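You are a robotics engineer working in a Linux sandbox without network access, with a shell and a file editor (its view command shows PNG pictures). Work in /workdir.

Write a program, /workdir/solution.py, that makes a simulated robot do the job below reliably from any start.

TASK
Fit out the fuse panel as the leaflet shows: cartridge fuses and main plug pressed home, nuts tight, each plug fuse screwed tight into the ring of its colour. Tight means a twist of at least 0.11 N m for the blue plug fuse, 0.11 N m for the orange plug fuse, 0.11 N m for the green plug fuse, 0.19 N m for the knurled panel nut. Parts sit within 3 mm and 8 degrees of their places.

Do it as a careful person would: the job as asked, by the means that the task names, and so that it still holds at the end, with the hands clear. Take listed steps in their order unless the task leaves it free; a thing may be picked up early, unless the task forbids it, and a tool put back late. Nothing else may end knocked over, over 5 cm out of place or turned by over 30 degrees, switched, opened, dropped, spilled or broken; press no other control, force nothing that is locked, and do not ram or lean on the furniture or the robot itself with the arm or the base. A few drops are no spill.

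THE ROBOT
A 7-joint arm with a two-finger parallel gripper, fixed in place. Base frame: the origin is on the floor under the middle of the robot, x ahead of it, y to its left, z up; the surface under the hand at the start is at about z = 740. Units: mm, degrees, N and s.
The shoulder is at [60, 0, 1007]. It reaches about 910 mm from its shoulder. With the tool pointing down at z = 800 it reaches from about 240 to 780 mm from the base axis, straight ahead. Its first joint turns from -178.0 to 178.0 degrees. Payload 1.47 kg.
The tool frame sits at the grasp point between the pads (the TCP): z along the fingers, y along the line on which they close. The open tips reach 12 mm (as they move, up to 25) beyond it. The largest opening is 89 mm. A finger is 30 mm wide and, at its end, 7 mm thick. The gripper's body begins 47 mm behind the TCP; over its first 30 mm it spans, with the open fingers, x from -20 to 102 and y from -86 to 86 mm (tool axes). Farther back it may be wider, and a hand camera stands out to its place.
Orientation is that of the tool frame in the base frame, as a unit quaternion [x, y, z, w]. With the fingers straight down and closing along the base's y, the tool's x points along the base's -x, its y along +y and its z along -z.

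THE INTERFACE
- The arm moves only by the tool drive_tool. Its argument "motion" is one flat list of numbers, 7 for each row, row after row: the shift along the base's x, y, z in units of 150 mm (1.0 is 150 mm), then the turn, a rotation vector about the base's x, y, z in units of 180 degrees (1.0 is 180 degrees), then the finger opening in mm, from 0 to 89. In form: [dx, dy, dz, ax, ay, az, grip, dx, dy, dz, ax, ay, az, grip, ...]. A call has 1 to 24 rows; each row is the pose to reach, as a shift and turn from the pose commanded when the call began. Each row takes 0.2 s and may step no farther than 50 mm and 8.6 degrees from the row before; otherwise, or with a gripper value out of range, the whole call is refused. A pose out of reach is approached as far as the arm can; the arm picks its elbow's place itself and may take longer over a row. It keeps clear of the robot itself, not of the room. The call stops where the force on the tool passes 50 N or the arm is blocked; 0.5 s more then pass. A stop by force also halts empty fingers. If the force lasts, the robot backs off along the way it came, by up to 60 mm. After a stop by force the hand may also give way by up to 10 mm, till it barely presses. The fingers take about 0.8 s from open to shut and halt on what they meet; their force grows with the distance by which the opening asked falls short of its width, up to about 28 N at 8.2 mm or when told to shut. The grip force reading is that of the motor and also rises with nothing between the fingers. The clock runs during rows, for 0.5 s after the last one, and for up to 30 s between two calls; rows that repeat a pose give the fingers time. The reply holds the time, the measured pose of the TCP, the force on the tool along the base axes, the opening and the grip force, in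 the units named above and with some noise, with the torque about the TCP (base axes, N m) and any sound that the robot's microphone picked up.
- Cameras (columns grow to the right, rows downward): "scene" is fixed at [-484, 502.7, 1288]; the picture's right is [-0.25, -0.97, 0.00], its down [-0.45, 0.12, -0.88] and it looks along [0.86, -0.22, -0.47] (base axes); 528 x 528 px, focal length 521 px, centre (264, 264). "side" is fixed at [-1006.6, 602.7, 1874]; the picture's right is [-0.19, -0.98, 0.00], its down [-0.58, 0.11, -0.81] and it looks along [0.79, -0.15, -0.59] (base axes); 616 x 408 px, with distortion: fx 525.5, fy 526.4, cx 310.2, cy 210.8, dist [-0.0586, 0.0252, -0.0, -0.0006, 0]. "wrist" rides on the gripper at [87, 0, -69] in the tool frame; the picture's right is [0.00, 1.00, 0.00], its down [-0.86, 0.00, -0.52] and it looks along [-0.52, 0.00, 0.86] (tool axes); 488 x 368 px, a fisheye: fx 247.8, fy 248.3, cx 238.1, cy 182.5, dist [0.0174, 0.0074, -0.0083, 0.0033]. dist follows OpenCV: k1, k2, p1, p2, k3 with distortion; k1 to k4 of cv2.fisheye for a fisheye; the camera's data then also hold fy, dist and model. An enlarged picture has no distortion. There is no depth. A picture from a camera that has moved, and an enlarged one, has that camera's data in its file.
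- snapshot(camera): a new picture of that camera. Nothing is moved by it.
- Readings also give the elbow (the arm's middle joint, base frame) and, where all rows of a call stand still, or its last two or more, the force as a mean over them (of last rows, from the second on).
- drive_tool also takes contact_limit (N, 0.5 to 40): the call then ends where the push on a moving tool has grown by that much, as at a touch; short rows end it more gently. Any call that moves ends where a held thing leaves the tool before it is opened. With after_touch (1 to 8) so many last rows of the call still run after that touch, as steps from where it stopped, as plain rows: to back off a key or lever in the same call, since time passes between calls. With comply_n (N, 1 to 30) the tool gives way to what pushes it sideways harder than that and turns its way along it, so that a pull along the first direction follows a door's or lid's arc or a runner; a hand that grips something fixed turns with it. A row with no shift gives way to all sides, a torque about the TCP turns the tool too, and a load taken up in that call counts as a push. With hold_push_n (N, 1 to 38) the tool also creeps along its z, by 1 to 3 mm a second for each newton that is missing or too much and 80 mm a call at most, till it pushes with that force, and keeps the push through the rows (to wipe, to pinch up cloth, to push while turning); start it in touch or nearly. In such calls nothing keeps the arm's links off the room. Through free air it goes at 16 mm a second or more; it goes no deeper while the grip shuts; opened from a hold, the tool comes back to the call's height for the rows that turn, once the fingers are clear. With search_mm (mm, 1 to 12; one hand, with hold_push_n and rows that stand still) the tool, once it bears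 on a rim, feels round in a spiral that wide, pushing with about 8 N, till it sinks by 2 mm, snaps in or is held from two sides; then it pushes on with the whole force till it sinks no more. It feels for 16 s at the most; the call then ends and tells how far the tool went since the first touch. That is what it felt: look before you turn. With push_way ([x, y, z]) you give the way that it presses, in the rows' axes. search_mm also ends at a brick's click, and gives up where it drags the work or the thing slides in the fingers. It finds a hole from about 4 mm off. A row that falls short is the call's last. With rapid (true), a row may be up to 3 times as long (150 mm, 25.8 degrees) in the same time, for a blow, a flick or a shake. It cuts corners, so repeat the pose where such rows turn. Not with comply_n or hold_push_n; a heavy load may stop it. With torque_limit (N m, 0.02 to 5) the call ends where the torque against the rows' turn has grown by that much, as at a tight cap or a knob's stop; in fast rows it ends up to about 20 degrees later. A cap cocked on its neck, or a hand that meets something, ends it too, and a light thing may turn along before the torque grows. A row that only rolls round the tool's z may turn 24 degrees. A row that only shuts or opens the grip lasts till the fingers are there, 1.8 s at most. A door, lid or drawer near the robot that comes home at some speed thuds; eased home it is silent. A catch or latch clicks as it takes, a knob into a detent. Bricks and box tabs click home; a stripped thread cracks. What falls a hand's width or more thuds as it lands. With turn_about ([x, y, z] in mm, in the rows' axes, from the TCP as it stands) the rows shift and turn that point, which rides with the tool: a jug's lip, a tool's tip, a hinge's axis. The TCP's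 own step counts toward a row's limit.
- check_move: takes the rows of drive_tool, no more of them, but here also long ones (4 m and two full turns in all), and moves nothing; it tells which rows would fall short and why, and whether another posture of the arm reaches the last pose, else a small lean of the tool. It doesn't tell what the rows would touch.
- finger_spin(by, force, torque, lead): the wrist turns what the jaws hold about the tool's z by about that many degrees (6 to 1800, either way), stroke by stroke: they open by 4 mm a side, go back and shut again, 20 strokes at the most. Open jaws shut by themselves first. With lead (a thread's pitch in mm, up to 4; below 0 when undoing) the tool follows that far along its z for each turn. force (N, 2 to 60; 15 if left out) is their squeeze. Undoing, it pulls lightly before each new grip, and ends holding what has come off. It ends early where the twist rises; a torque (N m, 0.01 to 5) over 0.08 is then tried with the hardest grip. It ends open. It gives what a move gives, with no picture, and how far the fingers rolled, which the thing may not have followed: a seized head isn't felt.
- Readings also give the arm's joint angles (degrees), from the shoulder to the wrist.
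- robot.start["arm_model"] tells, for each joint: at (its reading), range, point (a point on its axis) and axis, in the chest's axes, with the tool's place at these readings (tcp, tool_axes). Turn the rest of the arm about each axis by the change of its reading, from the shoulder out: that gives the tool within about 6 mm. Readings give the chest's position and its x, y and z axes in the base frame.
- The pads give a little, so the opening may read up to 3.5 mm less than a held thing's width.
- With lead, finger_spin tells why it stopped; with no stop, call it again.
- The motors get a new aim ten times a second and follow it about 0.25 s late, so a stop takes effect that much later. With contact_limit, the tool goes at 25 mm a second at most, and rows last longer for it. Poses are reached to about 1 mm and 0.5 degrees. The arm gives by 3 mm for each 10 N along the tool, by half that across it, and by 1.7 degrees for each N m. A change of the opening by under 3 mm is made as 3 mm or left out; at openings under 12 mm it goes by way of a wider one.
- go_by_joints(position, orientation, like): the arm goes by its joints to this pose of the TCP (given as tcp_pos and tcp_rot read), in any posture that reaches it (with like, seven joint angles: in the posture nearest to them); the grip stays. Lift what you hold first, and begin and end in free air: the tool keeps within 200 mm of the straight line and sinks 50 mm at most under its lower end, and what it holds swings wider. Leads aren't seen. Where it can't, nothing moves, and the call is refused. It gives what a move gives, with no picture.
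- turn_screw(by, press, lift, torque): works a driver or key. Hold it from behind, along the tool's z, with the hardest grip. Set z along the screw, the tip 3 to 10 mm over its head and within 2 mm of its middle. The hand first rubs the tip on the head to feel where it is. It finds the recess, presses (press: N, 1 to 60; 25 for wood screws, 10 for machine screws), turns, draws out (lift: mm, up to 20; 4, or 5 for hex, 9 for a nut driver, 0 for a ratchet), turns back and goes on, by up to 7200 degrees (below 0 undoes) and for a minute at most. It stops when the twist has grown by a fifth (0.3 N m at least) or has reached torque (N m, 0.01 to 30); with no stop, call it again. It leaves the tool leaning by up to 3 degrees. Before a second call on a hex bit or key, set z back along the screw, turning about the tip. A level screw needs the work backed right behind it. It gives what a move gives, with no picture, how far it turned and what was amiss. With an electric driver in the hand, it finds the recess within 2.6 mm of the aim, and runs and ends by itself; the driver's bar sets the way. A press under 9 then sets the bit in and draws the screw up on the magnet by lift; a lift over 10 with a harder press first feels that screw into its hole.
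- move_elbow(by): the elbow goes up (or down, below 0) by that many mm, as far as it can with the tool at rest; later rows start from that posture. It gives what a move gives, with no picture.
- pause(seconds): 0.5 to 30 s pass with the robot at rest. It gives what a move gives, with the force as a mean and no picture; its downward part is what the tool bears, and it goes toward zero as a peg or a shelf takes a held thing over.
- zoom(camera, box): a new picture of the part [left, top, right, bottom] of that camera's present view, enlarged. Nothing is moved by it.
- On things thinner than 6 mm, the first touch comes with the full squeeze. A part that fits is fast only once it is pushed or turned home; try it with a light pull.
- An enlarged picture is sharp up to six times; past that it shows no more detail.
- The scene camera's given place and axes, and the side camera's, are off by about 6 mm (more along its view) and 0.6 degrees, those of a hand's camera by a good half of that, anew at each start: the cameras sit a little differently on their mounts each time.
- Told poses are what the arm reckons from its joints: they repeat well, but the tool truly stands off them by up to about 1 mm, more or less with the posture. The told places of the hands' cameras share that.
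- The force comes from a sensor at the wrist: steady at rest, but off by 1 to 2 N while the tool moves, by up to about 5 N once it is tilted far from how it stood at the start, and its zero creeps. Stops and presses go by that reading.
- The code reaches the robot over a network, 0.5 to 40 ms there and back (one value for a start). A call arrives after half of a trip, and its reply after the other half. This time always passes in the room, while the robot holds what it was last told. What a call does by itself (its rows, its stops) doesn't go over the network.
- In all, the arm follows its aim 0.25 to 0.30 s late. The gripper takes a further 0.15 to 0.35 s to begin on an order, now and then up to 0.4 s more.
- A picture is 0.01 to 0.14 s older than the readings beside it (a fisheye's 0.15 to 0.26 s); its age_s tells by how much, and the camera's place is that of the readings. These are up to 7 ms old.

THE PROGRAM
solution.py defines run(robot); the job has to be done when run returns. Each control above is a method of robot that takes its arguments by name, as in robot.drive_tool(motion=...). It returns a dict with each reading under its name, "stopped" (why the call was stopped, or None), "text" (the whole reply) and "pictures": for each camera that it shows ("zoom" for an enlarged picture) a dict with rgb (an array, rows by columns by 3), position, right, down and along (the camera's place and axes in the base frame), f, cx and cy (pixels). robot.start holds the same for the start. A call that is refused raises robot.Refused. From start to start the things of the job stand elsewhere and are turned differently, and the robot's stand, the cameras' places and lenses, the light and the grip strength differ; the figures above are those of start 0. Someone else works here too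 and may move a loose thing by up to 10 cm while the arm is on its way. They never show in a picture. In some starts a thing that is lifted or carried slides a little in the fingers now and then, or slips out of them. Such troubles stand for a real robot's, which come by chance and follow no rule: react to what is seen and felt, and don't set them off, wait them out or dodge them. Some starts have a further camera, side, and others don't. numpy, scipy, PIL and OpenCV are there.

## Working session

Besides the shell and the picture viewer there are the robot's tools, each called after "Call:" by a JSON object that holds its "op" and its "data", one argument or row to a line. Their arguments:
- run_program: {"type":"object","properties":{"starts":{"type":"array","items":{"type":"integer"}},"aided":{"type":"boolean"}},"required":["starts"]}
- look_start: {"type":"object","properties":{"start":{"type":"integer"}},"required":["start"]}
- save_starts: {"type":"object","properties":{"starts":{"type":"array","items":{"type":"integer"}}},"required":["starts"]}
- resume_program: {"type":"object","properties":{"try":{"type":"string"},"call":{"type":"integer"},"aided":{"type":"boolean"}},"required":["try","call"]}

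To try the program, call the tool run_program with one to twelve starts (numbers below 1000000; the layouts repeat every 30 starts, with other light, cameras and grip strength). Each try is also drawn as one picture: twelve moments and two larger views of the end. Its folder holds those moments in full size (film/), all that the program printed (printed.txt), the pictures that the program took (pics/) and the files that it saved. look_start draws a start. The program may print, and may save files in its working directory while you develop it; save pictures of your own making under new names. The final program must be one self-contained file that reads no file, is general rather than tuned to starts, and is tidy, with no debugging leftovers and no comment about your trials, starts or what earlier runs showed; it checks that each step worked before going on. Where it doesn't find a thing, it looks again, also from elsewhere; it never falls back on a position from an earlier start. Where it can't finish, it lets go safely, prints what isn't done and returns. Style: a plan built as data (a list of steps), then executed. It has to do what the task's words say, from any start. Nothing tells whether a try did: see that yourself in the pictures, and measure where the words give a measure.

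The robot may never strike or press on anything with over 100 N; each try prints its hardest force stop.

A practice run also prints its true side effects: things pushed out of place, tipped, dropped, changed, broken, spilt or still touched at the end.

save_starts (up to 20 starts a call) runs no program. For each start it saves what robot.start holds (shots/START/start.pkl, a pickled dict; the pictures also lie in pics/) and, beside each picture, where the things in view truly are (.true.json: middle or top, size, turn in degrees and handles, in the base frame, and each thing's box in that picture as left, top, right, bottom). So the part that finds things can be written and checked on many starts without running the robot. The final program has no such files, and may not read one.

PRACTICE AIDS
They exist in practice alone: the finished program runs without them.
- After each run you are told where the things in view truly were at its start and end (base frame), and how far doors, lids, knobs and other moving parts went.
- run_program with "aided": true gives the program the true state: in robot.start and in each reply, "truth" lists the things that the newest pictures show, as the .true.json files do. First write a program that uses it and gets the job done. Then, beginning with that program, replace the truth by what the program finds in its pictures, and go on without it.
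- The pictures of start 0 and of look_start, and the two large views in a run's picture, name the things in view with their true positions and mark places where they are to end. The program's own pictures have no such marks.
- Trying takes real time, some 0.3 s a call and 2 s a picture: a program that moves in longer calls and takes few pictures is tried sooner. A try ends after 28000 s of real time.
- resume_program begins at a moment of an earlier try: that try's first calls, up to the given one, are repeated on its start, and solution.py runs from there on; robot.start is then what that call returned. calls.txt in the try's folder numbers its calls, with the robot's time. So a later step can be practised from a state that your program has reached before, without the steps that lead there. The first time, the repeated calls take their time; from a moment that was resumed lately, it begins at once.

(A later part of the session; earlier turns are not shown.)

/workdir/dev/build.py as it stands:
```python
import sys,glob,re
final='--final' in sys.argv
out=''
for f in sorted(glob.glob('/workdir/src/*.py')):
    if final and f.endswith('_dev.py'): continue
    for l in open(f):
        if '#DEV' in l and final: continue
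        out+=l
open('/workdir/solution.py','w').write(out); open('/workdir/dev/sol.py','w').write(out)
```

```bash
cd /workdir; cat src/e_motion.py src/f_bench.py
```

```text
# ---------------------------------------------------------------- the arm

SHOULDER = np.array([60.0, 0.0, 1007.0])
LONGEST_STRETCH, MOST_ROLL, MOST_LEAN = 648.0, 170.0, 52.0
GIVE = np.array([0.22, 0.22, 0.55])  # mm for each newton


def outward(points):
    return unit((points - SHOULDER) * (1, 1, 0))


def posture(tools):
    """How far the wrist is from the shoulder, the last joint's angle, and the tool's lean: in all and sideways."""
    at, x, z = tools[..., :3, 3], tools[..., :3, 0], tools[..., :3, 2]
    ahead = outward(at)
    across = unit(ahead - z * np.sum(ahead * z, axis=-1, keepdims=True))
    stretch = np.linalg.norm(at - 247 * z - 76 * across - SHOULDER, axis=-1)
    roll = np.degrees(np.arctan2(np.sum(np.cross(across, x) * z, axis=-1), np.sum(across * x, axis=-1)))
    return stretch, roll, angle(z, -UP), np.abs(angle(z, np.cross(UP, ahead)) - 90)


def strain(tools):
    """How awkward these poses are for the arm; infinite if they are beyond it."""
    stretch, roll, lean, sideways = posture(tools)
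    cost = (0.2 * lean + sideways * (0.15 + ramp(stretch, 560, 640)) + 15 * ramp(np.abs(roll), 140, MOST_ROLL)
            + 30 * ramp(stretch, 590, LONGEST_STRETCH) ** 2 + 30 * ramp(stretch, 330, 220))
    able = (stretch < LONGEST_STRETCH) & (stretch > 210) & (lean < MOST_LEAN) & (np.abs(roll) + sideways < MOST_ROLL)
    return np.where(able, cost, np.inf)


def within_reach(tool):
    """The pose, drawn in toward the robot if the arm would be fully stretched."""
    while posture(tool)[0] > LONGEST_STRETCH - 4 and np.hypot(*(tool[:3, 3] - SHOULDER)[:2]) > 300:
        tool = shift(*-outward(tool[:3, 3])) @ tool
    return tool


def plumb(tool):
    """The same pose with the fingers straight down."""
    return turned(tool, swing(tool[:3, 2], -UP))


def stance(tool):
    """A pose as its place, its lean (a rotation vector) and its roll from the way the arm points."""
    lean = swing(-UP, tool[:3, 2])
    yaw = bearing(lean[:3, :3].T @ tool[:3, 0])
    return np.r_[tool[:3, 3], turn_between(np.eye(4), lean)[:2], wrap(bearing(outward(tool[:3, 3])) - yaw)]


def from_stance(values):
    at, lean, roll = values[:3], values[3:5], values[5]
    return shift(*at) @ spin(*lean) @ spin(z=bearing(outward(at)) - roll) @ DOWN


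def glide(stances, stride=36.0):
    """Rows through these stances, with a short halt at each."""
    rows = []
    for start, end in zip(stances, stances[1:]):
        way = end - start
        swept = abs(wrap(bearing(outward(end[:3])) - bearing(outward(start[:3]))) - way[5])
        count = int(np.ceil(max(np.linalg.norm(way[:3]) / stride, np.hypot(swept, np.hypot(*way[3:5])) / 7.2)))
        if count:
            rows += [from_stance(start + way * min(1, row / count)) for row in range(1, count + 2)]
    return rows or [from_stance(stances[-1])]


def line(start, end, stride):
    """Rows straight from one pose to another."""
    way, turn = end[:3, 3] - start[:3, 3], turn_between(start, end)
    count = max(1, int(np.ceil(max(np.linalg.norm(way) / stride, np.linalg.norm(turn) / 7))))
    return [shift(*way * row / count) @ turned(start, spin(*turn * row / count)) for row in range(1, count + 1)]


class Arm:
    """Drives the tool, and keeps the pose last asked for (aim) beside the one last read (pose)."""

    def __init__(self, robot):
        self.robot, self.opening, self.snaps = robot, min(89.0, robot.start['width']), 0
        self.note(robot.start)
        self.aim, self.fell_short = self.pose, False

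    def note(self, reply):
        self.reply = reply
        self.pose = frame(reply['tcp_pos'], Rotation.from_quat(reply['tcp_rot']).as_matrix())
        self.force, self.twist = np.array(reply['contact_force']), reply['moment'][2]
        self.width, self.joints = reply['width'], reply['joint angles']
        self.snaps += 'snap' in reply['text'].partition('heard:')[2].partition('\n')[0]

    @property
    def holding(self):
        return self.opening == 0 and self.width > 4

    def spans(self, width):
        return self.holding and -3.5 < self.width - width < 2.5

    @property
    def stance(self):
        """The stance of the aim, with the roll on the side where the last joint is."""
        values = stance(self.aim)
        values[5] = self.joints[6] + wrap(values[5] - self.joints[6])
        return values

    def call(self, control, **arguments):
        try:
            return getattr(self.robot, control)(**arguments)
        except self.robot.Refused as refusal:
            raise Trouble(f'{control} was refused: {refusal}') from refusal

    def drive(self, poses, **limits):
        """Runs through the poses. False if it was stopped on the way."""
        if self.follow(list(poses), limits):
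            return True
        if 'near the robot' not in (self.reply['stopped'] or ''):
            return False
        self.raise_elbow()
        nearest = np.argmin([apart(pose, self.pose) + np.linalg.norm(turn_between(pose, self.pose)) for pose in poses])
        return self.follow(line(self.aim, poses[nearest], 8) + poses[nearest + 1:], limits)

    def follow(self, poses, limits):
        """Sends the poses as rows, in as many calls as it takes."""
        while poses:
            rows, swept, last = [], 0.0, self.aim
            while poses and len(rows) < 24 and swept < 155:
                swept += np.linalg.norm(turn_between(last, poses[0]))
                last = poses.pop(0)
                rows.append([*(last[:3, 3] - self.aim[:3, 3]) / 150, *turn_between(self.aim, last) / 180, self.opening])
            self.note(self.call('drive_tool', motion=[float(value) for row in rows for value in row], **limits))
            trace(self, rows, last, limits)  #DEV
            short = 'out of reach' in self.reply['text']
            self.fell_short |= short
            if short or self.reply['stopped']:
                self.aim = self.pose
                return False
            self.aim = last
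        return True

    def rest(self, rows=2):
        self.drive([self.aim] * rows)

    def fingers(self, opening):
        opening = float(np.clip(opening, 0, 89))
        if opening != self.opening:
            self.opening = opening
            self.rest(1)

    def reach(self, goal, stride=30.0, **limits):
        """Goes straight to a pose, making up for the little by which the arm now stands off its aim."""
        lag = np.clip(self.aim[:3, 3] - self.pose[:3, 3], -2, 2)
        aim = shift(*lag) @ turned(goal, spin(*np.clip(turn_between(self.pose, self.aim), -1, 1) * 0.5))
        return self.drive(line(self.aim, aim, stride), **limits)

    def bear(self, force, unloaded):
        """Pushes straight down, step by step, up to this force; then eases off where it is."""
        for _ in range(16):
            missing = (0, 0, force + 1) - (self.force - unloaded)
            if missing[2] < 1.5:
                break
            step = np.clip(-missing * GIVE, (-2, -2, -4.5), (2, 2, 0))
            if not self.drive(line(self.aim, shift(*step) @ self.aim, 3)):
                break
        reached = self.pose
        self.drive(line(self.aim, reached, 8))
        return reached

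    def mean_twist(self, readings=6):
        twists = []
        for _ in range(readings):
            self.rest(1)
            twists.append(self.twist)
        return np.mean(twists)

    @property
    def askew(self):
        """How far the first joint points past the wrist."""
        return abs(wrap(self.joints[0] - bearing(outward(carry(self.pose, (0, 0, -247))))))

    @property
    def tangled(self):
        """Whether the arm is far from its plain posture: the elbow has swung out or the wrist has turned over."""
        return self.fell_short or self.askew > 65 or (self.joints[5] < 0 and abs(self.joints[4]) > 80)

    def raise_elbow(self):
        if self.askew > 25:
            self.note(self.call('move_elbow', by=300))
            self.aim = self.pose if self.reply['stopped'] else self.aim
            trace(self, [], self.aim, 'elbow')  #DEV

    def unwind(self, goal):
        """Goes to a pose in the plain posture, the elbow over the line from shoulder to hand. For free air only."""
        like = [bearing(outward(goal[:3, 3])), 0, 0, 110, 0, 80, stance(goal)[5]]
        log('unwind', self.joints)  #DEV
        with suppress(Trouble):
            self.note(self.call('go_by_joints', position=goal[:3, 3].tolist(), like=[float(v) for v in like],
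                                orientation=Rotation.from_matrix(goal[:3, :3]).as_quat().tolist()))
            self.aim, self.fell_short = self.pose, False
            trace(self, [], self.aim, 'unwind')  #DEV


class Camera:
    """The camera on the hand."""

    def __init__(self, arm):
        self.arm = arm
        picture = arm.reply['pictures']['wrist']
        self.eye, self.calibrated = Eye(picture), False
        self.first = self.view(picture)
        self.mount = inverse(arm.pose) @ self.first.told

    def view(self, picture):
        hand = [carry(self.arm.pose, solid) for solid in finger_solids(self.arm.width) + [PALM]]
        return View(picture, self.eye, hand)

    def snapshot(self):
        return self.view(self.arm.call('snapshot', camera='wrist')['pictures']['wrist'])

    def close_up(self, point, radius):
        """A picture of what lies within this radius of the point."""
        local = carry(inverse(self.arm.pose @ self.mount), point)
        half = max(30.0, self.first.focal[0] * radius / np.linalg.norm(local))
        if half > 170:
            return self.snapshot()
        size = np.array(self.first.size[::-1])
        middle = np.clip(self.first.project(carry(self.first.told, local), told=True), half, size - half)
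        box = [int(round(edge)) for edge in (*middle - half, *middle + half)]
        return self.view(self.arm.call('zoom', camera='wrist', box=box)['pictures']['zoom'])

    def aimed_at(self, point, tool, distance):
        """The tool's pose, turned as given, in which the camera looks at the point from this far."""
        camera = tool[:3, :3] @ self.mount[:3]
        return frame(point - distance * camera[:, 2] - camera[:, 3], tool[:3, :3])


class Terrain:
    """A map of how high things stand, to tell how much room the hand has."""

    STEP, CORNER, SIZE = 1.5, np.array([-720.0, -480.0]), (660, 860)

    def __init__(self, ground, solids, loose=()):
        self.to_map = np.diag([1 / self.STEP, 1 / self.STEP, 1, 1]) @ shift(*-self.CORNER) @ inverse(ground)
        self.bare = firm = self.heights(solids)
        crowded = np.maximum(firm, self.heights(loose))
        self.tight, self.fair, self.wide, self.close, self.easy = (
            cv2.dilate(heights, cv2.getStructuringElement(cv2.MORPH_ELLIPSE, (size, size)))
            for heights, size in ((firm, 3), (firm, 5), (firm, 15), (crowded, 3), (crowded, 9)))

    def heights(self, solids):
        heights = np.zeros(self.SIZE, np.float32)
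        for solid in sorted((carry(self.to_map, solid) for solid in solids), key=lambda solid: solid[:, 2].max()):
            outline = cv2.convexHull(np.round(solid[:, :2] * 16).astype(np.int32))
            cv2.fillConvexPoly(heights, outline, float(solid[:, 2].max()), shift=4)
        return heights

    def above(self, heights, poses, points):
        """For each pose, how far the lowest of these points, carried by it, is above the map."""
        maps = (self.to_map @ np.reshape(poses, (-1, 4, 4))).astype(np.float32)
        x, y, z = np.moveaxis(maps[:, :3, :3] @ points.T.astype(np.float32) + maps[:, :3, 3:], 1, 0)
        rows, columns = (np.clip(v + 0.5, 0, size - 1).astype(int) for v, size in zip((y, x), self.SIZE))
        return (z - heights[rows, columns]).min(axis=1)

    def rest_point(self, point, kind):
        """About where the middle of a loose part is, if it lies at this place."""
        floor = point[2] - self.above(self.tight, shift(*point), np.zeros((1, 3)))[0]
        return np.r_[point[:2], min(floor, BENCH + COVER_TOP) + kind.stature / 2]

    def room(self, tools, opening, under_pads):
        pads, rest = hand_cloud(round(opening))
        return np.minimum(self.above(under_pads, tools, pads), self.above(self.wide, tools, rest) - 5)

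    def crowding(self, tools, width, gap):
        """The cost of holding something this wide at these poses, and of coming and going with the gap open."""
        if not len(tools):
            return np.zeros(0)
        firm = self.tight if gap > 5 else self.bare
        room = np.min([self.room(tools, width, firm),
                       *[self.room(tools @ shift(z=-back), width + gap, firm) for back in (0, 12, 30, 55)]], 0)
        hand = np.vstack(hand_cloud(round(width + gap)))
        brushes = [self.above(heights, tools, hand) < 0.8 for heights in (self.easy, self.close)]
        return np.where(room > 0.8, 12 * ramp(room, 3.5, 0.8) + np.dot((15, 45), brushes), np.inf)

    def grazing(self, tool, opening):
        """The cost of corners that the pads may catch on their way in, which only a closer check shows."""
        track = pad_track(round(opening))
        return sum(cost for heights, cost in ((self.fair, 30), (self.tight, 60), (self.bare, 250))
                   if self.above(heights, tool, track)[0] < 0.3)


BARE_FLOOR = Terrain(np.eye(4), [])


# ---------------------------------------------------------------- what is known of the bench

LEVEL = (4, 4, 0.01, 0.01, 0.01, 4)  # the spread of something that lies flat


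@dataclass(eq=False)
class Sighting:
    kind: Kind
    point: np.ndarray
    contrast: float

    def solid(self, floor):
        """About the room that the part takes up."""
        top = floor.rest_point(self.point, self.kind)[2] + self.kind.stature / 2
        return lathe((self.kind.marks[0][0][1] + 5, top), at=self.point[:2], sides=12)


def find_cover_roughly(views):
    """Where the cover lies, from pictures taken anywhere, and how sure that is."""
    charts = [Chart([view], shift(380, 150, BENCH + 3), (520, 650), 5) for view in views]
    return best_match(charts, standing_on('wood', COVER_PLATE, 18), range(0, 360, 7))


class Bench:
    """The panel, the things around it and where loose parts were seen."""

    def __init__(self, panel):
        self.panel, self.wall = panel, None
        self.cover = None  # its pose, while it lies neither in the hand nor on its seat
        self.fitted = {}  # by step: (kind, pose in the panel's frame)
        self.things = {}  # by name: (shape, pose)
        self.tall, self.screens, self.sightings, self.barren = [], [], [], []
        self.lost = []  # where a part has left the hand during the present step
        self.spots = []  # (pose, how much of the bench's own wood shows round it)

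    def chart(self, views, height, step=4):
        chart = Chart(views, self.panel @ shift(-50, -40, height), (540, 270), step)
        if self.wall is not None:
            chart.seen *= carry(inverse(self.wall), chart.points)[..., 0] < -2
        return chart

    def panel_shape(self):
        lids = [pose for kind, pose in self.fitted.values() if kind is PANEL_COVER]
        shape = PANEL
        if lids:
            shape = PANEL_CASE[:1] + moved(COVER_PLATE, lids[0]) + PANEL_TOPS + moved(COVER_HANDLE, lids[0], True)
        return shape + [piece for kind, pose in self.fitted.values()
                        if kind is not PANEL_COVER and (pose[2, 3] > RIM or not lids)
                        for piece in moved(kind.shape, pose, plain=True)]

    def search_panel(self, views, headings):
        shape = standing_on('wood', [piece for piece in self.panel_shape() if piece[0] != 'dark'], 18)
        score, pose = best_match([self.chart(views, 30)], shape, headings)
        log('search panel', score, pose[:3, 3])  #DEV
        if score < 0.2:
            raise Trouble('the panel is not to be seen')
        self.panel = pose @ shift(z=-30)

    def follow_panel(self, views, shape=None):
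        """The panel's pose as these views show it, or None. Keeps its place on the bench up to date."""
        shape = shape or self.panel_shape()
        pose, fit = refine(shape, self.panel, views, (3, 3, 1.5, 0.25, 0.25, 1),
                           (5, 3.5, 2, 1.2, 0.8, 0.6), axes=self.panel)
        log('follow panel', fit, six(inverse(self.panel) @ pose))  #DEV
        draw('panel', views, shape, pose)  #DEV
        if fit < 0.4:
            return None
        self.panel = shift(*pose[:2, 3], self.panel[2, 3]) @ spin(z=bearing(pose[:3, 0]))
        return pose

    def map_room(self, views):
        """Finds the wall and the leaflet, the two tall things near the work."""
        chart = Chart(views, self.panel @ shift(340, -50), (160, 180), 2)
        rise = cv2.Sobel(cv2.GaussianBlur(chart.look('pale'), (0, 0), 1.5), -1, 1, 0)
        rise *= cv2.erode(chart.seen, np.ones((9, 9)))
        foot = carry(inverse(self.panel), chart.points[np.arange(len(rise)), rise.argmax(axis=1)])
        slope, distance = siegelslopes(foot[:, 0], foot[:, 1])
        self.wall = self.panel @ shift(distance) @ spin(z=-np.degrees(np.arctan(slope)))
        _, leaflet = best_match([Chart(views, self.panel @ shift(0, 140), (400, 130), 3)],
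                                LEAFLET_FOOT, np.arange(-24, 25, 2))
        leaflet, _ = refine(LEAFLET, leaflet, views, (10, 10, 0.01, 0.01, 0.01, 2), (12, 8, 4, 2))
        unseen = carry(self.panel, slab((-900, 600), (250, 700), (300,)))
        self.tall = [unseen, carry(self.wall, slab((0, 400), (-700, 700), (900,))),
                     *[carry(leaflet, solid) for solid in LEAFLET_SOLIDS]]
        self.screens = [carry(leaflet, LEAFLET_BODY)]
        log('wall', distance, slope, 'leaflet', six(inverse(self.panel) @ leaflet))  #DEV

    def map_things(self, views):
        """Finds the low things that the hand has to keep clear of."""
        for name, shape, sign, height, headings in (
                ('board', BOARD, BOARD_SIGN, 21, range(-30, 31, 5)),
                ('block', BLOCK, standing_on(None, BLOCK, 15), 22, range(-42, 45, 7)),
                ('carton', CARTON, standing_on('wood', CARTON, 15), 19, range(-90, 90, 12))):
            score, pose = best_match([self.chart(views, height)], sign, headings)
            guesses = [pose @ shift(z=-height)] if score > 0.25 else []
            guesses += [self.things[name][1]] if name in self.things else []
            if guesses:
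                pose, fit = max((refine(shape, guess, views, LEVEL, (12, 8, 5, 3, 2)) for guess in guesses),
                                key=lambda entry: entry[1])
                if fit > 0.5 or name not in self.things:
                    self.things[name] = (shape, pose)
                log(name, score, fit, six(inverse(self.panel) @ pose))  #DEV

    def find_cover(self, views):
        """Finds the loose cover, on the bench, on the case or leaning against it."""
        sign = standing_on(None, COVER_PLATE, 18)
        _, pose = max((best_match([self.chart(views, height, 5)], sign, range(0, 360, 8))
                       for height in (3, 22, COVER_TOP + 8)), key=lambda entry: entry[0])
        pose, fit = max((refine(COVER, pose @ spin(x=tilt) @ shift(z=-3), views, (8, 8, 20, 6, 6, 5),
                                (12, 9, 6, 4, 2, 1.5)) for tilt in (0, -20, 20)), key=lambda entry: entry[1])
        self.cover = pose if fit > 0.4 else None
        log('cover', fit, six(inverse(self.panel) @ pose))  #DEV

    def spot_parts(self, views):
        """Lists the places that look like loose parts. What a surer kind explains counts for less."""
        taken = [(kind, (self.panel @ pose)[:3, 3]) for kind, pose in self.fitted.values()]
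        self.sightings = []
        for kind in KINDS:
            chart = self.chart(views, 0.7 * kind.stature + 5, 2.5)
            others = [sighting.point for sighting in self.sightings if sighting.contrast > 0.2]
            for rank, marks in enumerate(kind.marks):
                for contrast, point in sorted(chart.blobs(marks), key=lambda blob: -blob[0])[:6]:
                    known = [at for other, at in taken if other is kind or at[2] > BENCH + COVER_TOP]
                    known += [sighting.point for sighting in self.sightings if sighting.kind is kind]
                    if not near(point, known, 24) and carry(inverse(self.panel), point)[0] > -540:
                        doubt = (rank + within_outline(point, self.panel) + near(point, others, 24)
                                 + 2 * near(point, self.barren, 15))
                        self.sightings.append(Sighting(kind, point, contrast * 0.3 ** doubt))
        log('sightings', [(s.kind.name[:5], round(float(s.contrast), 2), *carry(inverse(self.panel), s.point)[:2].round().astype(int).tolist()) for s in self.sightings if s.contrast > .12])  #DEV

    def map_spots(self, views):
        """Lists the places where a part might be set down."""
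        chart = self.chart(views, 0)
        wood = chart.mean('wood', np.ones((17, 17)))
        x, y, _ = np.moveaxis(carry(inverse(self.panel), chart.points[::5, ::5]), 2, 0)
        chosen = (x > -410) & (x < 340) & (y > -180) & (y < 95)
        self.spots = [(self.panel @ shift(*at), share)
                      for *at, share in zip(x[chosen], y[chosen], wood[::5, ::5][chosen])]

    def is_fitted(self, point):
        return any(np.linalg.norm(carry(self.panel, pose[:3, 3]) - point) < 12 for _, pose in self.fitted.values())

    def forget(self, point):
        self.sightings = [sighting for sighting in self.sightings if not near(sighting.point, [point], 28)]

    def terrain(self, but=None):
        """The map of everything on the bench but the loose part at that place."""
        solids = self.tall + [carry(self.panel, solid) for solid in PANEL_SOLIDS]
        solids += [carry(pose, points) for shape, pose in self.things.values() for _, points in shape]
        placed = [(kind, self.panel @ pose) for kind, pose in self.fitted.values()]
        if self.cover is not None and (but is None or not near(but, [self.cover[:3, 3]], 20)):
            placed.append((PANEL_COVER, self.cover))
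        solids += [carry(pose, points) for kind, pose in placed for _, points in kind.shape]
        floor = Terrain(self.panel, solids)
        loose = [seen.solid(floor) for seen in self.sightings
                 if seen.contrast > 0.12 and not within_outline(seen.point, self.panel)
                 and (but is None or not near(but, [seen.point], 28))]
        return Terrain(self.panel, solids, loose)


def within_outline(point, pose):
    """Whether the point lies over the panel, or the cover, at this pose."""
    return bool(np.all(np.abs(carry(inverse(pose), point)[:2]) < (152, 66)))


def near(point, others, distance):
    return any(np.hypot(*(point - other)[:2]) < distance for other in others)
```

```bash
cd /workdir; python3 dev/build.py; cat src/d_parts.py; wc solution.py
```

```text
# ---------------------------------------------------------------- parts

@dataclass(frozen=True, eq=False)
class Grip:
    """A way to hold a part: the tool's pose in the part's frame."""
    tool: np.ndarray
    width: float
    cost: float


def grips(anchor, width, pitches, depths, slides=(0, -7, 7), natural=0, cost=0.0):
    """Grips that close along the y of an anchor in the part, pitched about that line."""
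    made = []
    for pitch, depth, slide in itertools.product(pitches, depths, slides):
        tool = anchor @ spin(y=pitch) @ DOWN @ shift(slide, 0, depth - tip_reach(width))
        lean = abs(pitch - natural)
        oddness = 8 * (lean > 5) + 0.3 * lean + 2 * abs(depth - depths[0]) + 1.5 * abs(slide)
        made.append(Grip(tool, width, cost + oddness))
    return made


def end_grips(length):
    """Grips along a part's axis, for when it lies with its side against something."""
    return [grip for tilt in (90, -90) for grip in grips(spin(x=tilt), length, [0], (5, 3), range(-12, 13, 6), cost=60)]


def attitudes(tilts, spins=(0,)):
    """Ways to lie on the bench: each tilt toward all sides, with these turns about the own axis."""
    return [spin(z=heading) @ spin(x=tilt) @ spin(z=own) for tilt in tilts for own in spins
            for heading in range(0, 360, 360 if tilt in (0, 180) else 24)]


@dataclass(frozen=True, eq=False)
class Kind:
    name: str
    shape: list
    marks: list  # sets of (look, radius) by which it shows from afar
    usual: list  # attitudes to try first
    others: list
    twins: list  # turns that leave it as it was
    grips: list
    stature: float  # how high it stands on the bench
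    lean: float  # how far the tool may lean as it puts the part in
    rests: list  # attitudes in which it stays put when set down, the best first
    entry: float  # how far above its seat it first meets the panel
    inside: float  # how far above its seat it is sure to have found its way in
    push: float = 0.0  # the force that it takes to get there
    round: bool = True

    @cached_property
    def points(self):
        return np.vstack([points for _, points in self.shape])

    @cached_property
    def radius(self):
        return np.linalg.norm(self.points, axis=1).max()

    @cached_property
    def holds(self):
        return np.array([grip.tool for grip in self.grips])

    @cached_property
    def widths(self):
        return np.array([grip.width for grip in self.grips])

    @cached_property
    def cloud(self):
        return np.vstack([scatter(points, 6 if self.radius < 50 else 12) for _, points in self.shape])

    def resting(self, attitude):
        """The poses in which it lies in this attitude on a floor through the origin."""
        lift = -carry(attitude, self.points)[:, 2].min()
        return shift(z=lift) @ attitude @ np.array(self.twins)

    def tidy(self, pose):
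        """The same pose; a round part is spun so that its x axis is level."""
        if not self.round or abs(pose[2, 2]) > 0.9999:
            return pose
        level = unit(np.cross(UP, pose[:3, 2]))
        return frame(pose[:3, 3], np.c_[level, np.cross(pose[:3, 2], level), pose[:3, 2]])

    def nearest(self, pose, seat):
        """The pose on the seat that takes the least turning from this one."""
        twins = [seat @ twin for twin in self.twins]
        goal = max(twins, key=lambda twin: np.sum(twin[:3, :3] * pose[:3, :3]))
        if self.round:
            return frame(seat[:3, 3], (swing(pose[:3, 2], goal[:3, 2]) @ pose)[:3, :3])
        return goal

    def miss(self, pose, seat):
        """How far the part is off its seat: sideways, upward, and in degrees."""
        goal = self.nearest(pose, seat)
        off = pose[:3, 3] - goal[:3, 3]
        return np.hypot(*off[:2]), off[2], np.linalg.norm(turn_between(goal, pose))


ALL_ROUND = [spin(z=turn) for turn in range(0, 360, 15)]
ANY_PITCH = range(-170, 181, 10)
PAD_CORNERS = (-11.5, 11.5)
CARTRIDGE_CORE = lathe(*[(5, along) for along in np.linspace(-23.5, 23.5, 13)], sides=8)
STRADDLE = 36  # an opening with which one finger is inside the case and the other outside

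CARTRIDGE_FUSE = Kind(
    'cartridge fuse', CARTRIDGE, marks=[[('red', 10), ('brass', 24)]],
    usual=attitudes([90])[:8], others=attitudes([0, 35, 65]),
    twins=[flip @ twin for flip in (np.eye(4), DOWN) for twin in ALL_ROUND],
    grips=(grips(shift(), 13.7, range(10, 171, 10), (2.5, 4), natural=90)
           + grips(spin(x=90), 50.6, [0], (2, -2), range(-15, 16, 5), cost=30)
           + [grip for skew in (-12, -6, 6, 12) for grip in
              grips(spin(x=90) @ spin(z=skew), 52, [0], (2,), range(-9, 10, 3), cost=60)]
           + [grip for along in range(-20, 21, 5) for grip in
              grips(shift(z=along), 13.7, range(30, 91, 10), (3,), (0, 11), natural=90, cost=10 + abs(along) / 2)]
           + [grip for along in range(-21, 22, 3) for depth, cost in ((3, 30), (2, 110)) for grip in
              grips(shift(z=along), 13.7, range(30, 91, 10), (depth,), (15,), natural=90, cost=cost + abs(along) / 2)]),
    stature=20, lean=6, rests=[spin(x=90)], entry=9.5, inside=7.7)
PANEL_COVER = Kind(
    'cover', COVER, marks=[], usual=[], others=[], twins=[np.eye(4)],
    grips=[grip for turn, width, cost in ((90, 10, 0), (270, 10, 0), (0, 42.5, 60), (180, 42.5, 60))
           for grip in grips(shift(HANDLE_X, 0, 13) @ spin(z=turn), width, [0], (8,), (0,), cost=cost)],
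    stature=22, lean=9, rests=[spin()], entry=12, inside=4, round=False)
PANEL_NUT = Kind(
    'nut', NUT, marks=[[('steel', 11), ('foreign', 12)], [('shine', 11)]],
    usual=attitudes([0]), others=attitudes([20, 45, 70, 90, 120, 150, 180]), twins=ALL_ROUND,
    grips=(grips(shift(z=2.5), 23.7, ANY_PITCH, (5.5, 3.5, 1.5))
           + grips(shift(z=2.5), 23.7, (-140, -50, -40, 40, 50, 140), (1.5,), PAD_CORNERS, cost=10)
           + end_grips(14.6)),
    stature=15, lean=10, rests=[spin(x=tilt) for tilt in (0, 90, 104)], entry=8.8, inside=8)
PLUG_FUSES = {colour: Kind(
    f'{colour} plug fuse', plug_fuse(colour), marks=[[(colour, 16)]],
    usual=attitudes([0]), others=attitudes([25, 55, 80, 110, 145, 180]), twins=ALL_ROUND,
    grips=(grips(shift(z=11), 32.9, ANY_PITCH, (5, 3))
           + grips(shift(z=11), 32.9, (-140, 140), (3,), PAD_CORNERS, cost=10)
           + end_grips(36.3)),
    stature=36, lean=51, rests=[spin(x=tilt) for tilt in (0, 80, 105)], entry=19, inside=10)
    for colour in COLOURS}
PLUG = Kind(
    'main plug', MAIN_PLUG, marks=[[('ruddy', 21), ('black', 21)], [('black', 20)]],
    usual=attitudes([0], range(0, 180, 20)), others=attitudes([38, 125]) + attitudes([38, 75, 125, 180], (45, 90, 135)),
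    twins=[np.eye(4), spin(z=180)],
    grips=(grips(shift(z=13), 11.8, [0], (7,))
           + grips(shift(z=14), 11.8, [-20, -10, 10, 20], (3.5,), cost=4)
           + [grip for turn in range(0, 180, 15) for grip in
              grips(shift(z=-2) @ spin(z=turn), 42.6, ANY_PITCH, (4,), cost=25)]),
    stature=44, lean=35, rests=[spin(x=38), spin(), spin(x=125), spin(y=95)], entry=13.5, inside=9.5, push=9,
    round=False)
KINDS = [CARTRIDGE_FUSE, PLUG, *PLUG_FUSES.values(), PANEL_NUT]


@cache
def pushes(sideways):
    """Ways to move a cartridge along x with a fingertip: the tool's poses, its openings and their costs.

    Lengthwise, the tip hooks over the rear end, the steeper and farther the surer, or at a pinch rubs on the top.
    Sideways, it lies flat on the middle and rolls the cartridge.
    """
    hooks = [(0, reach) for reach in ((10, 18, 25) if sideways else (-3, -15, -27))]
    hooks += [] if sideways else itertools.product((16, 25, 35, 45), (3, 5, 8, 12))
    made = []
    for (slope, reach), roll, yaw, side in itertools.product(hooks, (-10, 0, 10), (0, 180), (-1, 0, 1)):
        opening = STRADDLE * abs(side)
        touch = spin(x=roll) @ shift(z=7) @ spin(y=-slope) @ shift(15 - reach, side * (opening / 2 + 3.5))
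        cost = abs(roll) + (2000 / slope + 150 / reach if slope else 100.0 if sideways else 300.0)
        made.append((touch @ spin(z=yaw) @ DOWN @ shift(z=-tip_reach(opening)), opening, cost))
    return tuple(map(np.array, zip(*made)))
  2306  13709 114999 solution.py
```

Call:
{"op": "run_program", "data": {
  "starts": [23,21,24,25]
}}

```text
start 23: the program ran to its end; ended at 966 s after 619 calls; force stops 0; side effects: none; picture: runs/041_start23/film.png
truly, at the start (base frame, mm): panel cover middle [337.0, 235.0, 751.0], turned -40.0 degrees; cartridge fuse middle [206.0, 482.0, 761.0], turned -39.0 degrees; cartridge fuse middle [236.0, 519.0, 761.0], turned -39.0 degrees; knurled panel nut middle [84.0, 526.0, 747.0], turned -70.0 degrees; knurled panel nut middle [113.0, 374.0, 747.0], turned 60.0 degrees; blue plug fuse middle [453.0, 61.0, 758.0], turned 9.0 degrees; orange plug fuse middle [524.0, 28.0, 758.0], turned -146.0 degrees; green plug fuse middle [681.0, 233.0, 758.0], turned 92.0 degrees; blue plug fuse middle [722.0, 128.0, 758.0], turned 119.0 degrees; main plug middle [175.0, 612.0, 761.0], turned -103.0 degrees; fuse parts board middle [225.0, 504.0, 752.0], turned -39.0 degrees; fuse panel middle [463.0, 350.0, 763.0], turned -45.0 degrees; green mailer right inner wall middle [3.0, 644.0, 741.0], turned to -0.0 degrees (shut 90.0, open 0.0)
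truly, at the end (base frame, mm): panel cover middle [463.0, 350.0, 785.0], turned -45.0 degrees; cartridge fuse middle [413.0, 437.0, 763.0], turned -45.0 degrees; cartridge fuse middle [375.0, 400.0, 763.0], turned 135.0 degrees; knurled panel nut middle [560.0, 253.0, 784.0], turned -108.0 degrees; knurled panel nut middle [366.0, 447.0, 784.0], turned -108.0 degrees; blue plug fuse middle [504.0, 263.0, 775.0], turned 12.0 degrees; orange plug fuse middle [549.0, 309.0, 775.0], turned -132.0 degrees; green plug fuse middle [465.0, 302.0, 775.0], turned -55.0 degrees; blue plug fuse middle [510.0, 347.0, 775.0], turned -17.0 degrees; main plug middle [431.0, 382.0, 785.0], turned 135.0 degrees; fuse panel middle [463.0, 350.0, 763.0], turned -45.0 degrees; fuse parts board middle [226.0, 506.0, 752.0], turned -39.0 degrees; drilled fuse block middle [587.0, 120.0, 751.0], turned -45.0 degrees; fuse panel leaflet middle [587.0, 553.0, 873.0], turned -58.0 degrees
truly, parts that move: green mailer right inner wall turns from 90 (shut) to 0 (open) degrees: -0 at the start, -0 to -0 on the way, -0 at the end; green mailer right wall top turns from 90 (shut) to 0 (open) degrees: -0 at the start, -0 to -0 on the way, -0 at the end; green mailer right outer wall turns from 90 (shut) to 0 (open) degrees: -0 at the start, -0 to -0 on the way, -0 at the end; green mailer right front ear turns from 90 (shut) to 0 (open) degrees: -0 at the start, -0 to -0 on the way, -0 at the end; green mailer right back ear turns from 90 (shut) to 0 (open) degrees: 0 at the start, 0 to 0 on the way, 0 at the end
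done: cartridge fuse 1
done: cartridge fuse 2
done: cover
done: nut 1
done: nut 2
done: plug fuse 1
done: plug fuse 2
done: plug fuse 3
done: plug fuse 4
done: main plug

start 21: the program ran to its end; ended at 1200 s after 750 calls; force stops 0; side effects: none; picture: runs/041_start21/film.png
truly, at the start (base frame, mm): panel cover middle [339.0, 301.0, 751.0], turned -44.0 degrees; cartridge fuse middle [213.0, 524.0, 761.0], turned -45.0 degrees; cartridge fuse middle [247.0, 558.0, 761.0], turned -45.0 degrees; knurled panel nut middle [267.0, 688.0, 747.0], turned 48.0 degrees; knurled panel nut middle [254.0, 465.0, 752.0], turned 48.0 degrees; blue plug fuse middle [664.0, 101.0, 758.0], turned -87.0 degrees; orange plug fuse middle [515.0, 76.0, 758.0], turned -70.0 degrees; green plug fuse middle [452.0, 110.0, 758.0], turned 142.0 degrees; blue plug fuse middle [684.0, 273.0, 758.0], turned -84.0 degrees; main plug middle [107.0, 467.0, 762.0], turned -17.0 degrees; fuse panel middle [463.0, 421.0, 763.0], turned -45.0 degrees; drilled fuse block middle [587.0, 191.0, 751.0], turned -45.0 degrees; fuse panel leaflet middle [625.0, 561.0, 873.0], turned -40.0 degrees; fuse parts board middle [233.0, 544.0, 752.0], turned -45.0 degrees
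truly, at the end (base frame, mm): panel cover middle [463.0, 421.0, 785.0], turned -45.0 degrees; cartridge fuse middle [413.0, 508.0, 763.0], turned -45.0 degrees; cartridge fuse middle [376.0, 471.0, 763.0], turned 135.0 degrees; knurled panel nut middle [560.0, 324.0, 784.0], turned 91.0 degrees; knurled panel nut middle [366.0, 518.0, 784.0], turned -143.0 degrees; blue plug fuse middle [504.0, 334.0, 775.0], turned 136.0 degrees; orange plug fuse middle [549.0, 379.0, 775.0], turned -72.0 degrees; green plug fuse middle [465.0, 373.0, 775.0], turned 128.0 degrees; blue plug fuse middle [510.0, 418.0, 775.0], turned -61.0 degrees; main plug middle [432.0, 453.0, 785.0], turned -45.0 degrees; fuse panel middle [463.0, 421.0, 763.0], turned -45.0 degrees; fuse parts board middle [234.0, 545.0, 752.0], turned -45.0 degrees; drilled fuse block middle [587.0, 191.0, 751.0], turned -45.0 degrees; fuse panel leaflet middle [625.0, 561.0, 873.0], turned -40.0 degrees
truly, parts that move: green mailer right inner wall turns from 90 (shut) to 0 (open) degrees: -0 at the start, -0 to -0 on the way, -0 at the end; green mailer right wall top turns from 90 (shut) to 0 (open) degrees: -0 at the start, -0 to -0 on the way, -0 at the end; green mailer right outer wall turns from 90 (shut) to 0 (open) degrees: -0 at the start, -0 to -0 on the way, -0 at the end; green mailer right front ear turns from 90 (shut) to 0 (open) degrees: -0 at the start, -0 to -0 on the way, -0 at the end; green mailer right back ear turns from 90 (shut) to 0 (open) degrees: 0 at the start, 0 to 0 on the way, 0 at the end; green mailer right lid wing turns from 90 (shut) to 0 (open) degrees: 0 at the start, 0 to 0 on the way, 0 at the end
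done: cartridge fuse 1
done: cartridge fuse 2
done: cover
done: nut 1
done: nut 2
done: plug fuse 1
done: plug fuse 2
done: plug fuse 3
done: plug fuse 4
main plug: the arm did not get there (stopped in row 7: the held thing left the tool; the commanded pose is now the measured one)
done: main plug

start 24: the program ran to its end; ended at 1357 s after 833 calls; force stops 0; side effects: none; picture: runs/041_start24/film.png
truly, at the start (base frame, mm): panel cover middle [302.0, 344.0, 751.0], turned -39.0 degrees; cartridge fuse middle [180.0, 574.0, 761.0], turned -47.0 degrees; cartridge fuse middle [215.0, 606.0, 761.0], turned -47.0 degrees; knurled panel nut middle [322.0, 603.0, 752.0], turned -144.0 degrees; knurled panel nut middle [383.0, 661.0, 747.0], turned 18.0 degrees; blue plug fuse middle [642.0, 175.0, 758.0], turned -157.0 degrees; orange plug fuse middle [452.0, 192.0, 758.0], turned 47.0 degrees; green plug fuse middle [614.0, 335.0, 758.0], turned -155.0 degrees; blue plug fuse middle [499.0, 92.0, 758.0], turned 84.0 degrees; main plug middle [270.0, 743.0, 762.0], turned -101.0 degrees; fuse parts board middle [201.0, 593.0, 752.0], turned -47.0 degrees; green mailer right inner wall middle [-32.0, 750.0, 741.0], turned to -0.0 degrees (shut 90.0, open 0.0); fuse panel middle [428.0, 456.0, 763.0], turned -45.0 degrees
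truly, at the end (base frame, mm): panel cover middle [427.0, 457.0, 785.0], turned -45.0 degrees; cartridge fuse middle [340.0, 507.0, 763.0], turned 135.0 degrees; cartridge fuse middle [377.0, 543.0, 763.0], turned -45.0 degrees; knurled panel nut middle [524.0, 358.0, 784.0], turned -67.0 degrees; knurled panel nut middle [331.0, 553.0, 784.0], turned 68.0 degrees; blue plug fuse middle [475.0, 453.0, 775.0], turned 82.0 degrees; orange plug fuse middle [513.0, 414.0, 775.0], turned 55.0 degrees; green plug fuse middle [429.0, 408.0, 775.0], turned 67.0 degrees; blue plug fuse middle [468.0, 369.0, 775.0], turned 91.0 degrees; main plug middle [396.0, 488.0, 785.0], turned -45.0 degrees; fuse panel middle [427.0, 456.0, 763.0], turned -45.0 degrees; fuse parts board middle [201.0, 593.0, 752.0], turned -47.0 degrees; drilled fuse block middle [552.0, 226.0, 751.0], turned -45.0 degrees; fuse panel leaflet middle [646.0, 534.0, 873.0], turned -44.0 degrees
truly, parts that move: green mailer right inner wall turns from 90 (shut) to 0 (open) degrees: -0 at the start, -0 to -0 on the way, -0 at the end; green mailer right wall top turns from 90 (shut) to 0 (open) degrees: -0 at the start, -0 to -0 on the way, -0 at the end; green mailer right outer wall turns from 90 (shut) to 0 (open) degrees: -0 at the start, -0 to -0 on the way, -0 at the end; green mailer right front ear turns from 90 (shut) to 0 (open) degrees: -0 at the start, -0 to -0 on the way, -0 at the end; green mailer right back ear turns from 90 (shut) to 0 (open) degrees: 0 at the start, 0 to 0 on the way, 0 at the end
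done: cartridge fuse 1
done: cartridge fuse 2
done: cover
done: nut 1
nut 2: the nut is not where it was seen
nut 2: the nut is not where it was seen
nut 2: the nut is not where it was seen
done: nut 2
done: plug fuse 1
done: plug fuse 2
done: plug fuse 3
plug fuse 4: the fingers did not close on the part
done: plug fuse 4
done: main plug

start 25: the program ran to its end; ended at 1272 s after 747 calls; force stops 0; side effects: none; picture: runs/041_start25/film.png
truly, at the start (base frame, mm): panel cover middle [345.0, 314.0, 751.0], turned -44.0 degrees; cartridge fuse middle [218.0, 533.0, 761.0], turned -45.0 degrees; cartridge fuse middle [251.0, 567.0, 761.0], turned -45.0 degrees; knurled panel nut middle [350.0, 720.0, 747.0], turned 20.0 degrees; knurled panel nut middle [149.0, 415.0, 747.0], turned -126.0 degrees; blue plug fuse middle [652.0, 289.0, 758.0], turned 89.0 degrees; orange plug fuse middle [776.0, 240.0, 758.0], turned 106.0 degrees; green plug fuse middle [597.0, 15.0, 758.0], turned 156.0 degrees; blue plug fuse middle [491.0, 73.0, 755.0], turned 116.0 degrees; main plug middle [70.0, 546.0, 762.0], turned -170.0 degrees; fuse panel middle [463.0, 421.0, 763.0], turned -45.0 degrees; drilled fuse block middle [560.0, 163.0, 751.0], turned -56.0 degrees; fuse panel leaflet middle [625.0, 566.0, 873.0], turned -43.0 degrees; fuse parts board middle [238.0, 554.0, 752.0], turned -45.0 degrees
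truly, at the end (base frame, mm): panel cover middle [463.0, 422.0, 785.0], turned -45.0 degrees; cartridge fuse middle [413.0, 508.0, 763.0], turned -45.0 degrees; cartridge fuse middle [377.0, 471.0, 763.0], turned 135.0 degrees; knurled panel nut middle [560.0, 324.0, 784.0], turned 126.0 degrees; knurled panel nut middle [367.0, 518.0, 784.0], turned 3.0 degrees; blue plug fuse middle [511.0, 419.0, 775.0], turned -59.0 degrees; orange plug fuse middle [549.0, 380.0, 775.0], turned 37.0 degrees; green plug fuse middle [465.0, 374.0, 775.0], turned -4.0 degrees; blue plug fuse middle [504.0, 335.0, 775.0], turned 48.0 degrees; main plug middle [432.0, 453.0, 785.0], turned -45.0 degrees; fuse panel middle [463.0, 421.0, 763.0], turned -45.0 degrees; fuse parts board middle [238.0, 554.0, 752.0], turned -45.0 degrees; drilled fuse block middle [560.0, 163.0, 751.0], turned -56.0 degrees; fuse panel leaflet middle [625.0, 566.0, 873.0], turned -43.0 degrees
truly, parts that move: green mailer right inner wall turns from 90 (shut) to 0 (open) degrees: -0 at the start, -0 to -0 on the way, -0 at the end; green mailer right wall top turns from 90 (shut) to 0 (open) degrees: -0 at the start, -0 to -0 on the way, -0 at the end; green mailer right outer wall turns from 90 (shut) to 0 (open) degrees: -0 at the start, -0 to -0 on the way, -0 at the end; green mailer right front ear turns from 90 (shut) to 0 (open) degrees: -0 at the start, -0 to -0 on the way, -0 at the end; green mailer right lid wing turns from 90 (shut) to 0 (open) degrees: 0 at the start, 0 to 0 on the way, 0 at the end; green mailer right back ear turns from 90 (shut) to 0 (open) degrees: 0 at the start, 0 to 0 on the way, 0 at the end
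done: cartridge fuse 1
done: cartridge fuse 2
done: cover
done: nut 1
done: nut 2
done: plug fuse 1
done: plug fuse 2
done: plug fuse 3
plug fuse 4: the arm did not get there (out of reach)
done: plug fuse 4
main plug: the main plug is not where it was seen
done: main plug
```

```bash
cd /workdir; cat dev/lg.sh; grep -n "=====" runs/041_start24/log.txt; grep -n "=====" runs/041_start25/log.txt
```

```text
#!/bin/bash
# lg.sh RUN [from] [to] : compact log
awk -F/ -v a=${2:-0} -v b=${3:-99999} '$1>=a && $1<=b' /workdir/runs/$1/log.txt | grep -v -e sightings -e ' board ' -e ' block ' -e ' carton ' -e 'as much as' -e 'follow panel 0.[5-9]' -e 'follow panel 1' -e ' hover 0.[6-9]' -e ' hover 1' -e '>> done' -e ' wall ' | sed -e 's/stopped in row.*/STOP/' -e 's#^\([0-9]*\)/[0-9]*#\1#' -e 's/  */ /g' -e 's/\[ /[/g' -e 's/ \]/]/g' | awk '/stroke/{n++; if(n>1 && $0~/None/) next} /=====/{n=0} $2=="twist"{tw=tw" "$3; next} {if(tw!=""){print "   tw" substr(tw,1,150); tw=""} print}' | cut -c1-${4:-170}
2:0/0 ===== cartridge fuse 1 0
28:106/213 ===== cartridge fuse 2 0
42:163/324 ===== cover 0
52:201/396 ===== nut 1 0
93:409/948 ===== nut 2 0
117:443/1015 ===== nut 2 1
150:532/1166 ===== nut 2 2
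181:599/1289 ===== nut 2 3
242:893/1915 ===== plug fuse 1 0
263:994/2101 ===== plug fuse 2 0
284:1078/2265 ===== plug fuse 3 0
303:1160/2436 ===== plug fuse 4 0
310:1179/2466 ===== plug fuse 4 1
336:1289/2687 ===== main plug 0
2:0/0 ===== cartridge fuse 1 0
28:108/211 ===== cartridge fuse 2 0
42:163/320 ===== cover 0
52:203/396 ===== nut 1 0
86:376/891 ===== nut 2 0
125:573/1358 ===== plug fuse 1 0
145:656/1519 ===== plug fuse 2 0
165:756/1708 ===== plug fuse 3 0
187:853/1889 ===== plug fuse 4 0
195:883/1942 ===== plug fuse 4 1
230:1039/2224 ===== main plug 0
255:1110/2367 ===== main plug 1
```

```bash
cd /workdir; sed -n 93,215p runs/041_start24/log.txt | grep -v -e 'follow panel' -e ' board ' -e ' block ' -e ' carton ' | cut -c1-420
```

```text
409/948 ===== nut 2 0
411/953 examine nut 0.53 at [-178.4   28.3    9.6] tilt 15.4
416/962 examine nut 0.41 at [-175.7   27.8   10.4] tilt 90.6
420/968   combed 0.52 at [-144.3  -15.5   32.1] tilt 62.6
420/969   combed 0.90 at [-138.7    0.8   45.5] tilt 1.2
420/970   combed 0.88 at [-136.7    6.2   54. ] tilt 2.0
420/971   combed 0.15 at [-56.8 -40.6  47.7] tilt 26.3
420/972   combed 0.33 at [-104.2    5.    43.8] tilt 4.3
420/973   combed 0.24 at [-83.1  43.5  45.6] tilt 12.3
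428/982 examine nut 0.87 at [-138.8   -2.8   39.1] tilt 3.3
432/988 examine nut 0.75 at [-138.6    0.4   44.6] tilt 2.4
434/994   combed 0.20 at [-35.3 -11.7  45.9] tilt 155.6
434/995   combed 0.45 at [-31.7  -7.   52. ] tilt 157.5
434/996   combed 0.43 at [-30.9   9.4  53.3] tilt 153.9
434/997   combed 0.22 at [  7.4 -42.3  56.6] tilt 22.1
434/998   combed 0.16 at [59.9 -2.5 36.1] tilt 34.0
434/999   combed 0.19 at [ 8.4 46.5 57.4] tilt 20.1
443/1010   combed 0.21 at [112.4 -56.   28.4] tilt 149.7
443/1011   combed 0.24 at [76.9 -2.  55.3] tilt 67.4
443/1012   combed 0.28 at [112.9  58.6  29.2] tilt 155.6
443/1013   combed 0.26 at [148.2 -50.5  40.1] tilt 29.6
443/1014   combed 0.27 at [138.5  -7.   42.9] tilt 139.3
443/1015   combed 0.23 at [127.6  46.   48.6] tilt 10.6
443/1015 >> nut 2: the nut is not where it was seen
443/1015 ===== nut 2 1
466/1050 sightings [('main ', 0.32, -305, 82), ('main ', 0.14, 95, -280), ('main ', 0.12, 230, -285), ('blue ', 0.56, 345, -48), ('blue ', 0.54, 302, -205), ('orang', 0.41, 197, -168), ('green', 0.55, 212, 45), ('green', 0.2, -508, -132), ('nut', 0.43, 332, -222), ('nut', 0.39, -522, 215), ('nut', 0.38, 72, -280), ('nut', 0.36, 370, -50)]
477/1067 inspect 0.15 at [142.6  -4.3  46.6] tilt 16.5
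481/1073 examine nut 0.05 at [ 308.9 -217.7    9.4] tilt 4.8
490/1086 examine nut 0.30 at [-522.   217.4    7.1] tilt 5.1
494/1094   combed 0.91 at [-137.4   -5.2   52.8] tilt 0.4
494/1095   combed 0.94 at [-136.5   -0.3   44.6] tilt 1.4
494/1097   combed 0.61 at [-135.3   14.3   26.3] tilt 33.6
494/1098   combed 0.15 at [-59.6 -62.5  54.2] tilt 26.4
494/1099   combed 0.20 at [-72.5  21.3  67.3] tilt 138.1
494/1100   combed 0.33 at [-68.8  59.4  68. ] tilt 123.8
504/1113 examine nut 0.93 at [-133.1   -0.5   40.2] tilt 1.6
508/1118 examine nut 0.95 at [-136.3   -0.3   44.6] tilt 0.7
510/1124   combed 0.21 at [ -4.9 -57.8  52.5] tilt 143.8
510/1125   combed 0.23 at [-15.3  25.5  66.9] tilt 12.2
510/1126   combed 0.25 at [-5.1 41.2 51.4] tilt 100.6
510/1127   combed 0.33 at [ 44.4 -61.7  58.5] tilt 90.7
510/1128   combed 0.19 at [ 47.2 -11.5  56.5] tilt 11.4
510/1130   combed 0.22 at [ 3.7 48.8 36.9] tilt 17.5
519/1140   combed 0.43 at [ 82.4 -36.9  44.7] tilt 147.7
519/1141   combed 0.68 at [ 81.6 -33.9  36.9] tilt 160.6
519/1142   combed 0.25 at [109.2  41.1  58.6] tilt 104.4
519/1143   combed 0.27 at [133.8 -53.6  41.3] tilt 22.8
519/1144   combed 0.27 at [131.4   6.8  42.6] tilt 124.6
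519/1145   combed 0.23 at [130.4  47.   41.8] tilt 21.4
528/1156 examine nut 0.34 at [ 84.2 -39.6  35.4] tilt 140.4
532/1166 examine nut 0.19 at [ 88.2 -34.2  26.2] tilt 133.7
532/1166 >> nut 2: the nut is not where it was seen
532/1166 ===== nut 2 2
551/1199 sightings [('main ', 0.33, -305, 80), ('blue ', 0.54, 345, -50), ('blue ', 0.51, 302, -205), ('orang', 0.39, 200, -167), ('green', 0.56, 212, 42), ('nut', 0.28, 53, 68)]
564/1216 inspect 0.17 at [142.3  -4.3  46.2] tilt 18.8
567/1222 examine nut 0.19 at [64.5 59.6 37.6] tilt 22.4
570/1229 examine nut 0.04 at [214.4  48.   28.6] tilt 147.8
575/1236   combed 0.20 at [-132.3  -47.2   42.6] tilt 39.7
575/1237   combed 0.76 at [-135.9   -0.5   45.1] tilt 2.8
575/1238   combed 0.37 at [-122.3   46.2   34.3] tilt 63.2
575/1240   combed 0.15 at [-79.1 -13.3  32.4] tilt 119.3
575/1241   combed 0.19 at [-100.1    1.6   52.4] tilt 152.7
575/1242   combed 0.47 at [-105.9   30.4   57.7] tilt 69.9
583/1253 examine nut 0.74 at [-126.3    5.4   58.5] tilt 4.5
588/1259 examine nut 0.77 at [-135.8   -0.6   44.9] tilt 1.5
590/1266   combed 0.21 at [ -3.6 -33.9  36.6] tilt 151.6
590/1267   combed 0.31 at [-35.2 -13.8  49. ] tilt 120.5
590/1268   combed 0.22 at [-1.7 51.2 34.3] tilt 22.6
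590/1269   combed 0.20 at [ 10.4 -55.6  49.7] tilt 17.8
590/1270   combed 0.13 at [58.  -2.6 38.2] tilt 4.9
590/1271   combed 0.24 at [ 7.3 40.9 53.6] tilt 78.6
599/1284   combed 0.25 at [108.6 -61.4  33.1] tilt 87.1
599/1285   combed 0.23 at [72.2 -5.9 49.2] tilt 41.7
599/1286   combed 0.27 at [70.2 60.9 70.3] tilt 124.1
599/1287   combed 0.29 at [144.8 -58.6  43.3] tilt 20.1
599/1288   combed 0.26 at [145.4  27.2  62.7] tilt 10.2
599/1289   combed 0.28 at [142.8  44.5  45.2] tilt 50.3
599/1289 >> nut 2: the nut is not where it was seen
599/1289 ===== nut 2 3
624/1329 sightings [('main ', 0.35, -308, 80), ('blue ', 0.55, 345, -48), ('blue ', 0.53, 302, -205), ('orang', 0.39, 198, -168), ('green', 0.54, 212, 42), ('green', 0.21, -500, -138), ('nut', 0.12, 368, -45)]
637/1348 inspect 0.16 at [142.6  -4.4  46.7] tilt 17.1
640/1355 examine nut 0.41 at [346.5 -39.    0.3] tilt 66.3
645/1364 examine nut 0.11 at [345.6 -36.5  -9. ] tilt 63.1
652/1374 examine nut 0.53 at [-176.2   28.3    9.8] tilt 15.3
657/1384 examine nut 0.76 at [-177.6   28.6   11.2] tilt 91.7
657/1385 grip cost 388.27 onward 300.00 width 23.70 gap 8 pitch 90.00 posture [579.36 -58.38   1.66   1.42]
665/1396 hover 0.76 [-0.28  0.28 -0.39]
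674/1409 rest [90.  0.  0.] 58.91
677/1417 in hand nut 0.75 0.75 [ 0.14 -0.09  0.34  0.01 -3.28 -0.54] held [-4.91 -0.05 22.97] at [-149.3 -130.4   40.6] tilt 87.0
677/1417 rest [90.  0.  0.] 55.57
682/1427 set down at [-149.5 -131.1   12.1] tilt 90.0
690/1439 examine nut 0.79 at [-148.7 -131.1   10.2] tilt 90.4
695/1446 examine nut 0.78 at [-149.7 -131.1   11.6] tilt 91.0
695/1446 grip cost 233.94 onward 175.67 width 23.70 gap 16 pitch 50.00 posture [382.45 108.84  40.96  36.69]
702/1456 hover 0.27 [ 2.17 -1.73 -0.09]
702/1456 outline 0.72 [ 1.54 -1.07 -0.37]
710/1469 rest [0. 0. 0.] 19.16
714/1479 in hand nut 0.80 0.81 [-0.29  0.17  1.52  0.12  2.06  0.14] held [-1.6   0.16 26.46] at [-129.1 -170.4   34.4] tilt 2.1
714/1479 rest [0. 0. 0.] 16.22
718/1487 set down at [-129.1 -170.2    9.4] tilt 0.3
726/1498 examine nut 0.82 at [-129.7 -169.9    7.4] tilt 2.0
730/1504 examine nut 0.75 at [-129.7 -170.     7.6] tilt 3.0
730/1505 grip cost -11.96 onward -13.09 width 23.70 gap 16 pitch 0.00 posture [371.46  54.52   2.99   2.44]
733/1510 hover 0.86 [ 0.03 -0.13 -0.  ]
747/1536 in hand nut 0.70 0.67 [ 0.03 -0.16 -0.04  0.5  -2.64 -0.01] held [ 0.51 -0.19 21.56] at [136.7  -0.5  76.7] tilt 2.8
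752/1547   felt [0. 0.] height 7.06 side [-0.12 -0.1 ] [-0.12 -0.3 ] [0.1 0.5 0.3]
755/1557   pulled 0.00 [ 2.   2.  -5.5]
```

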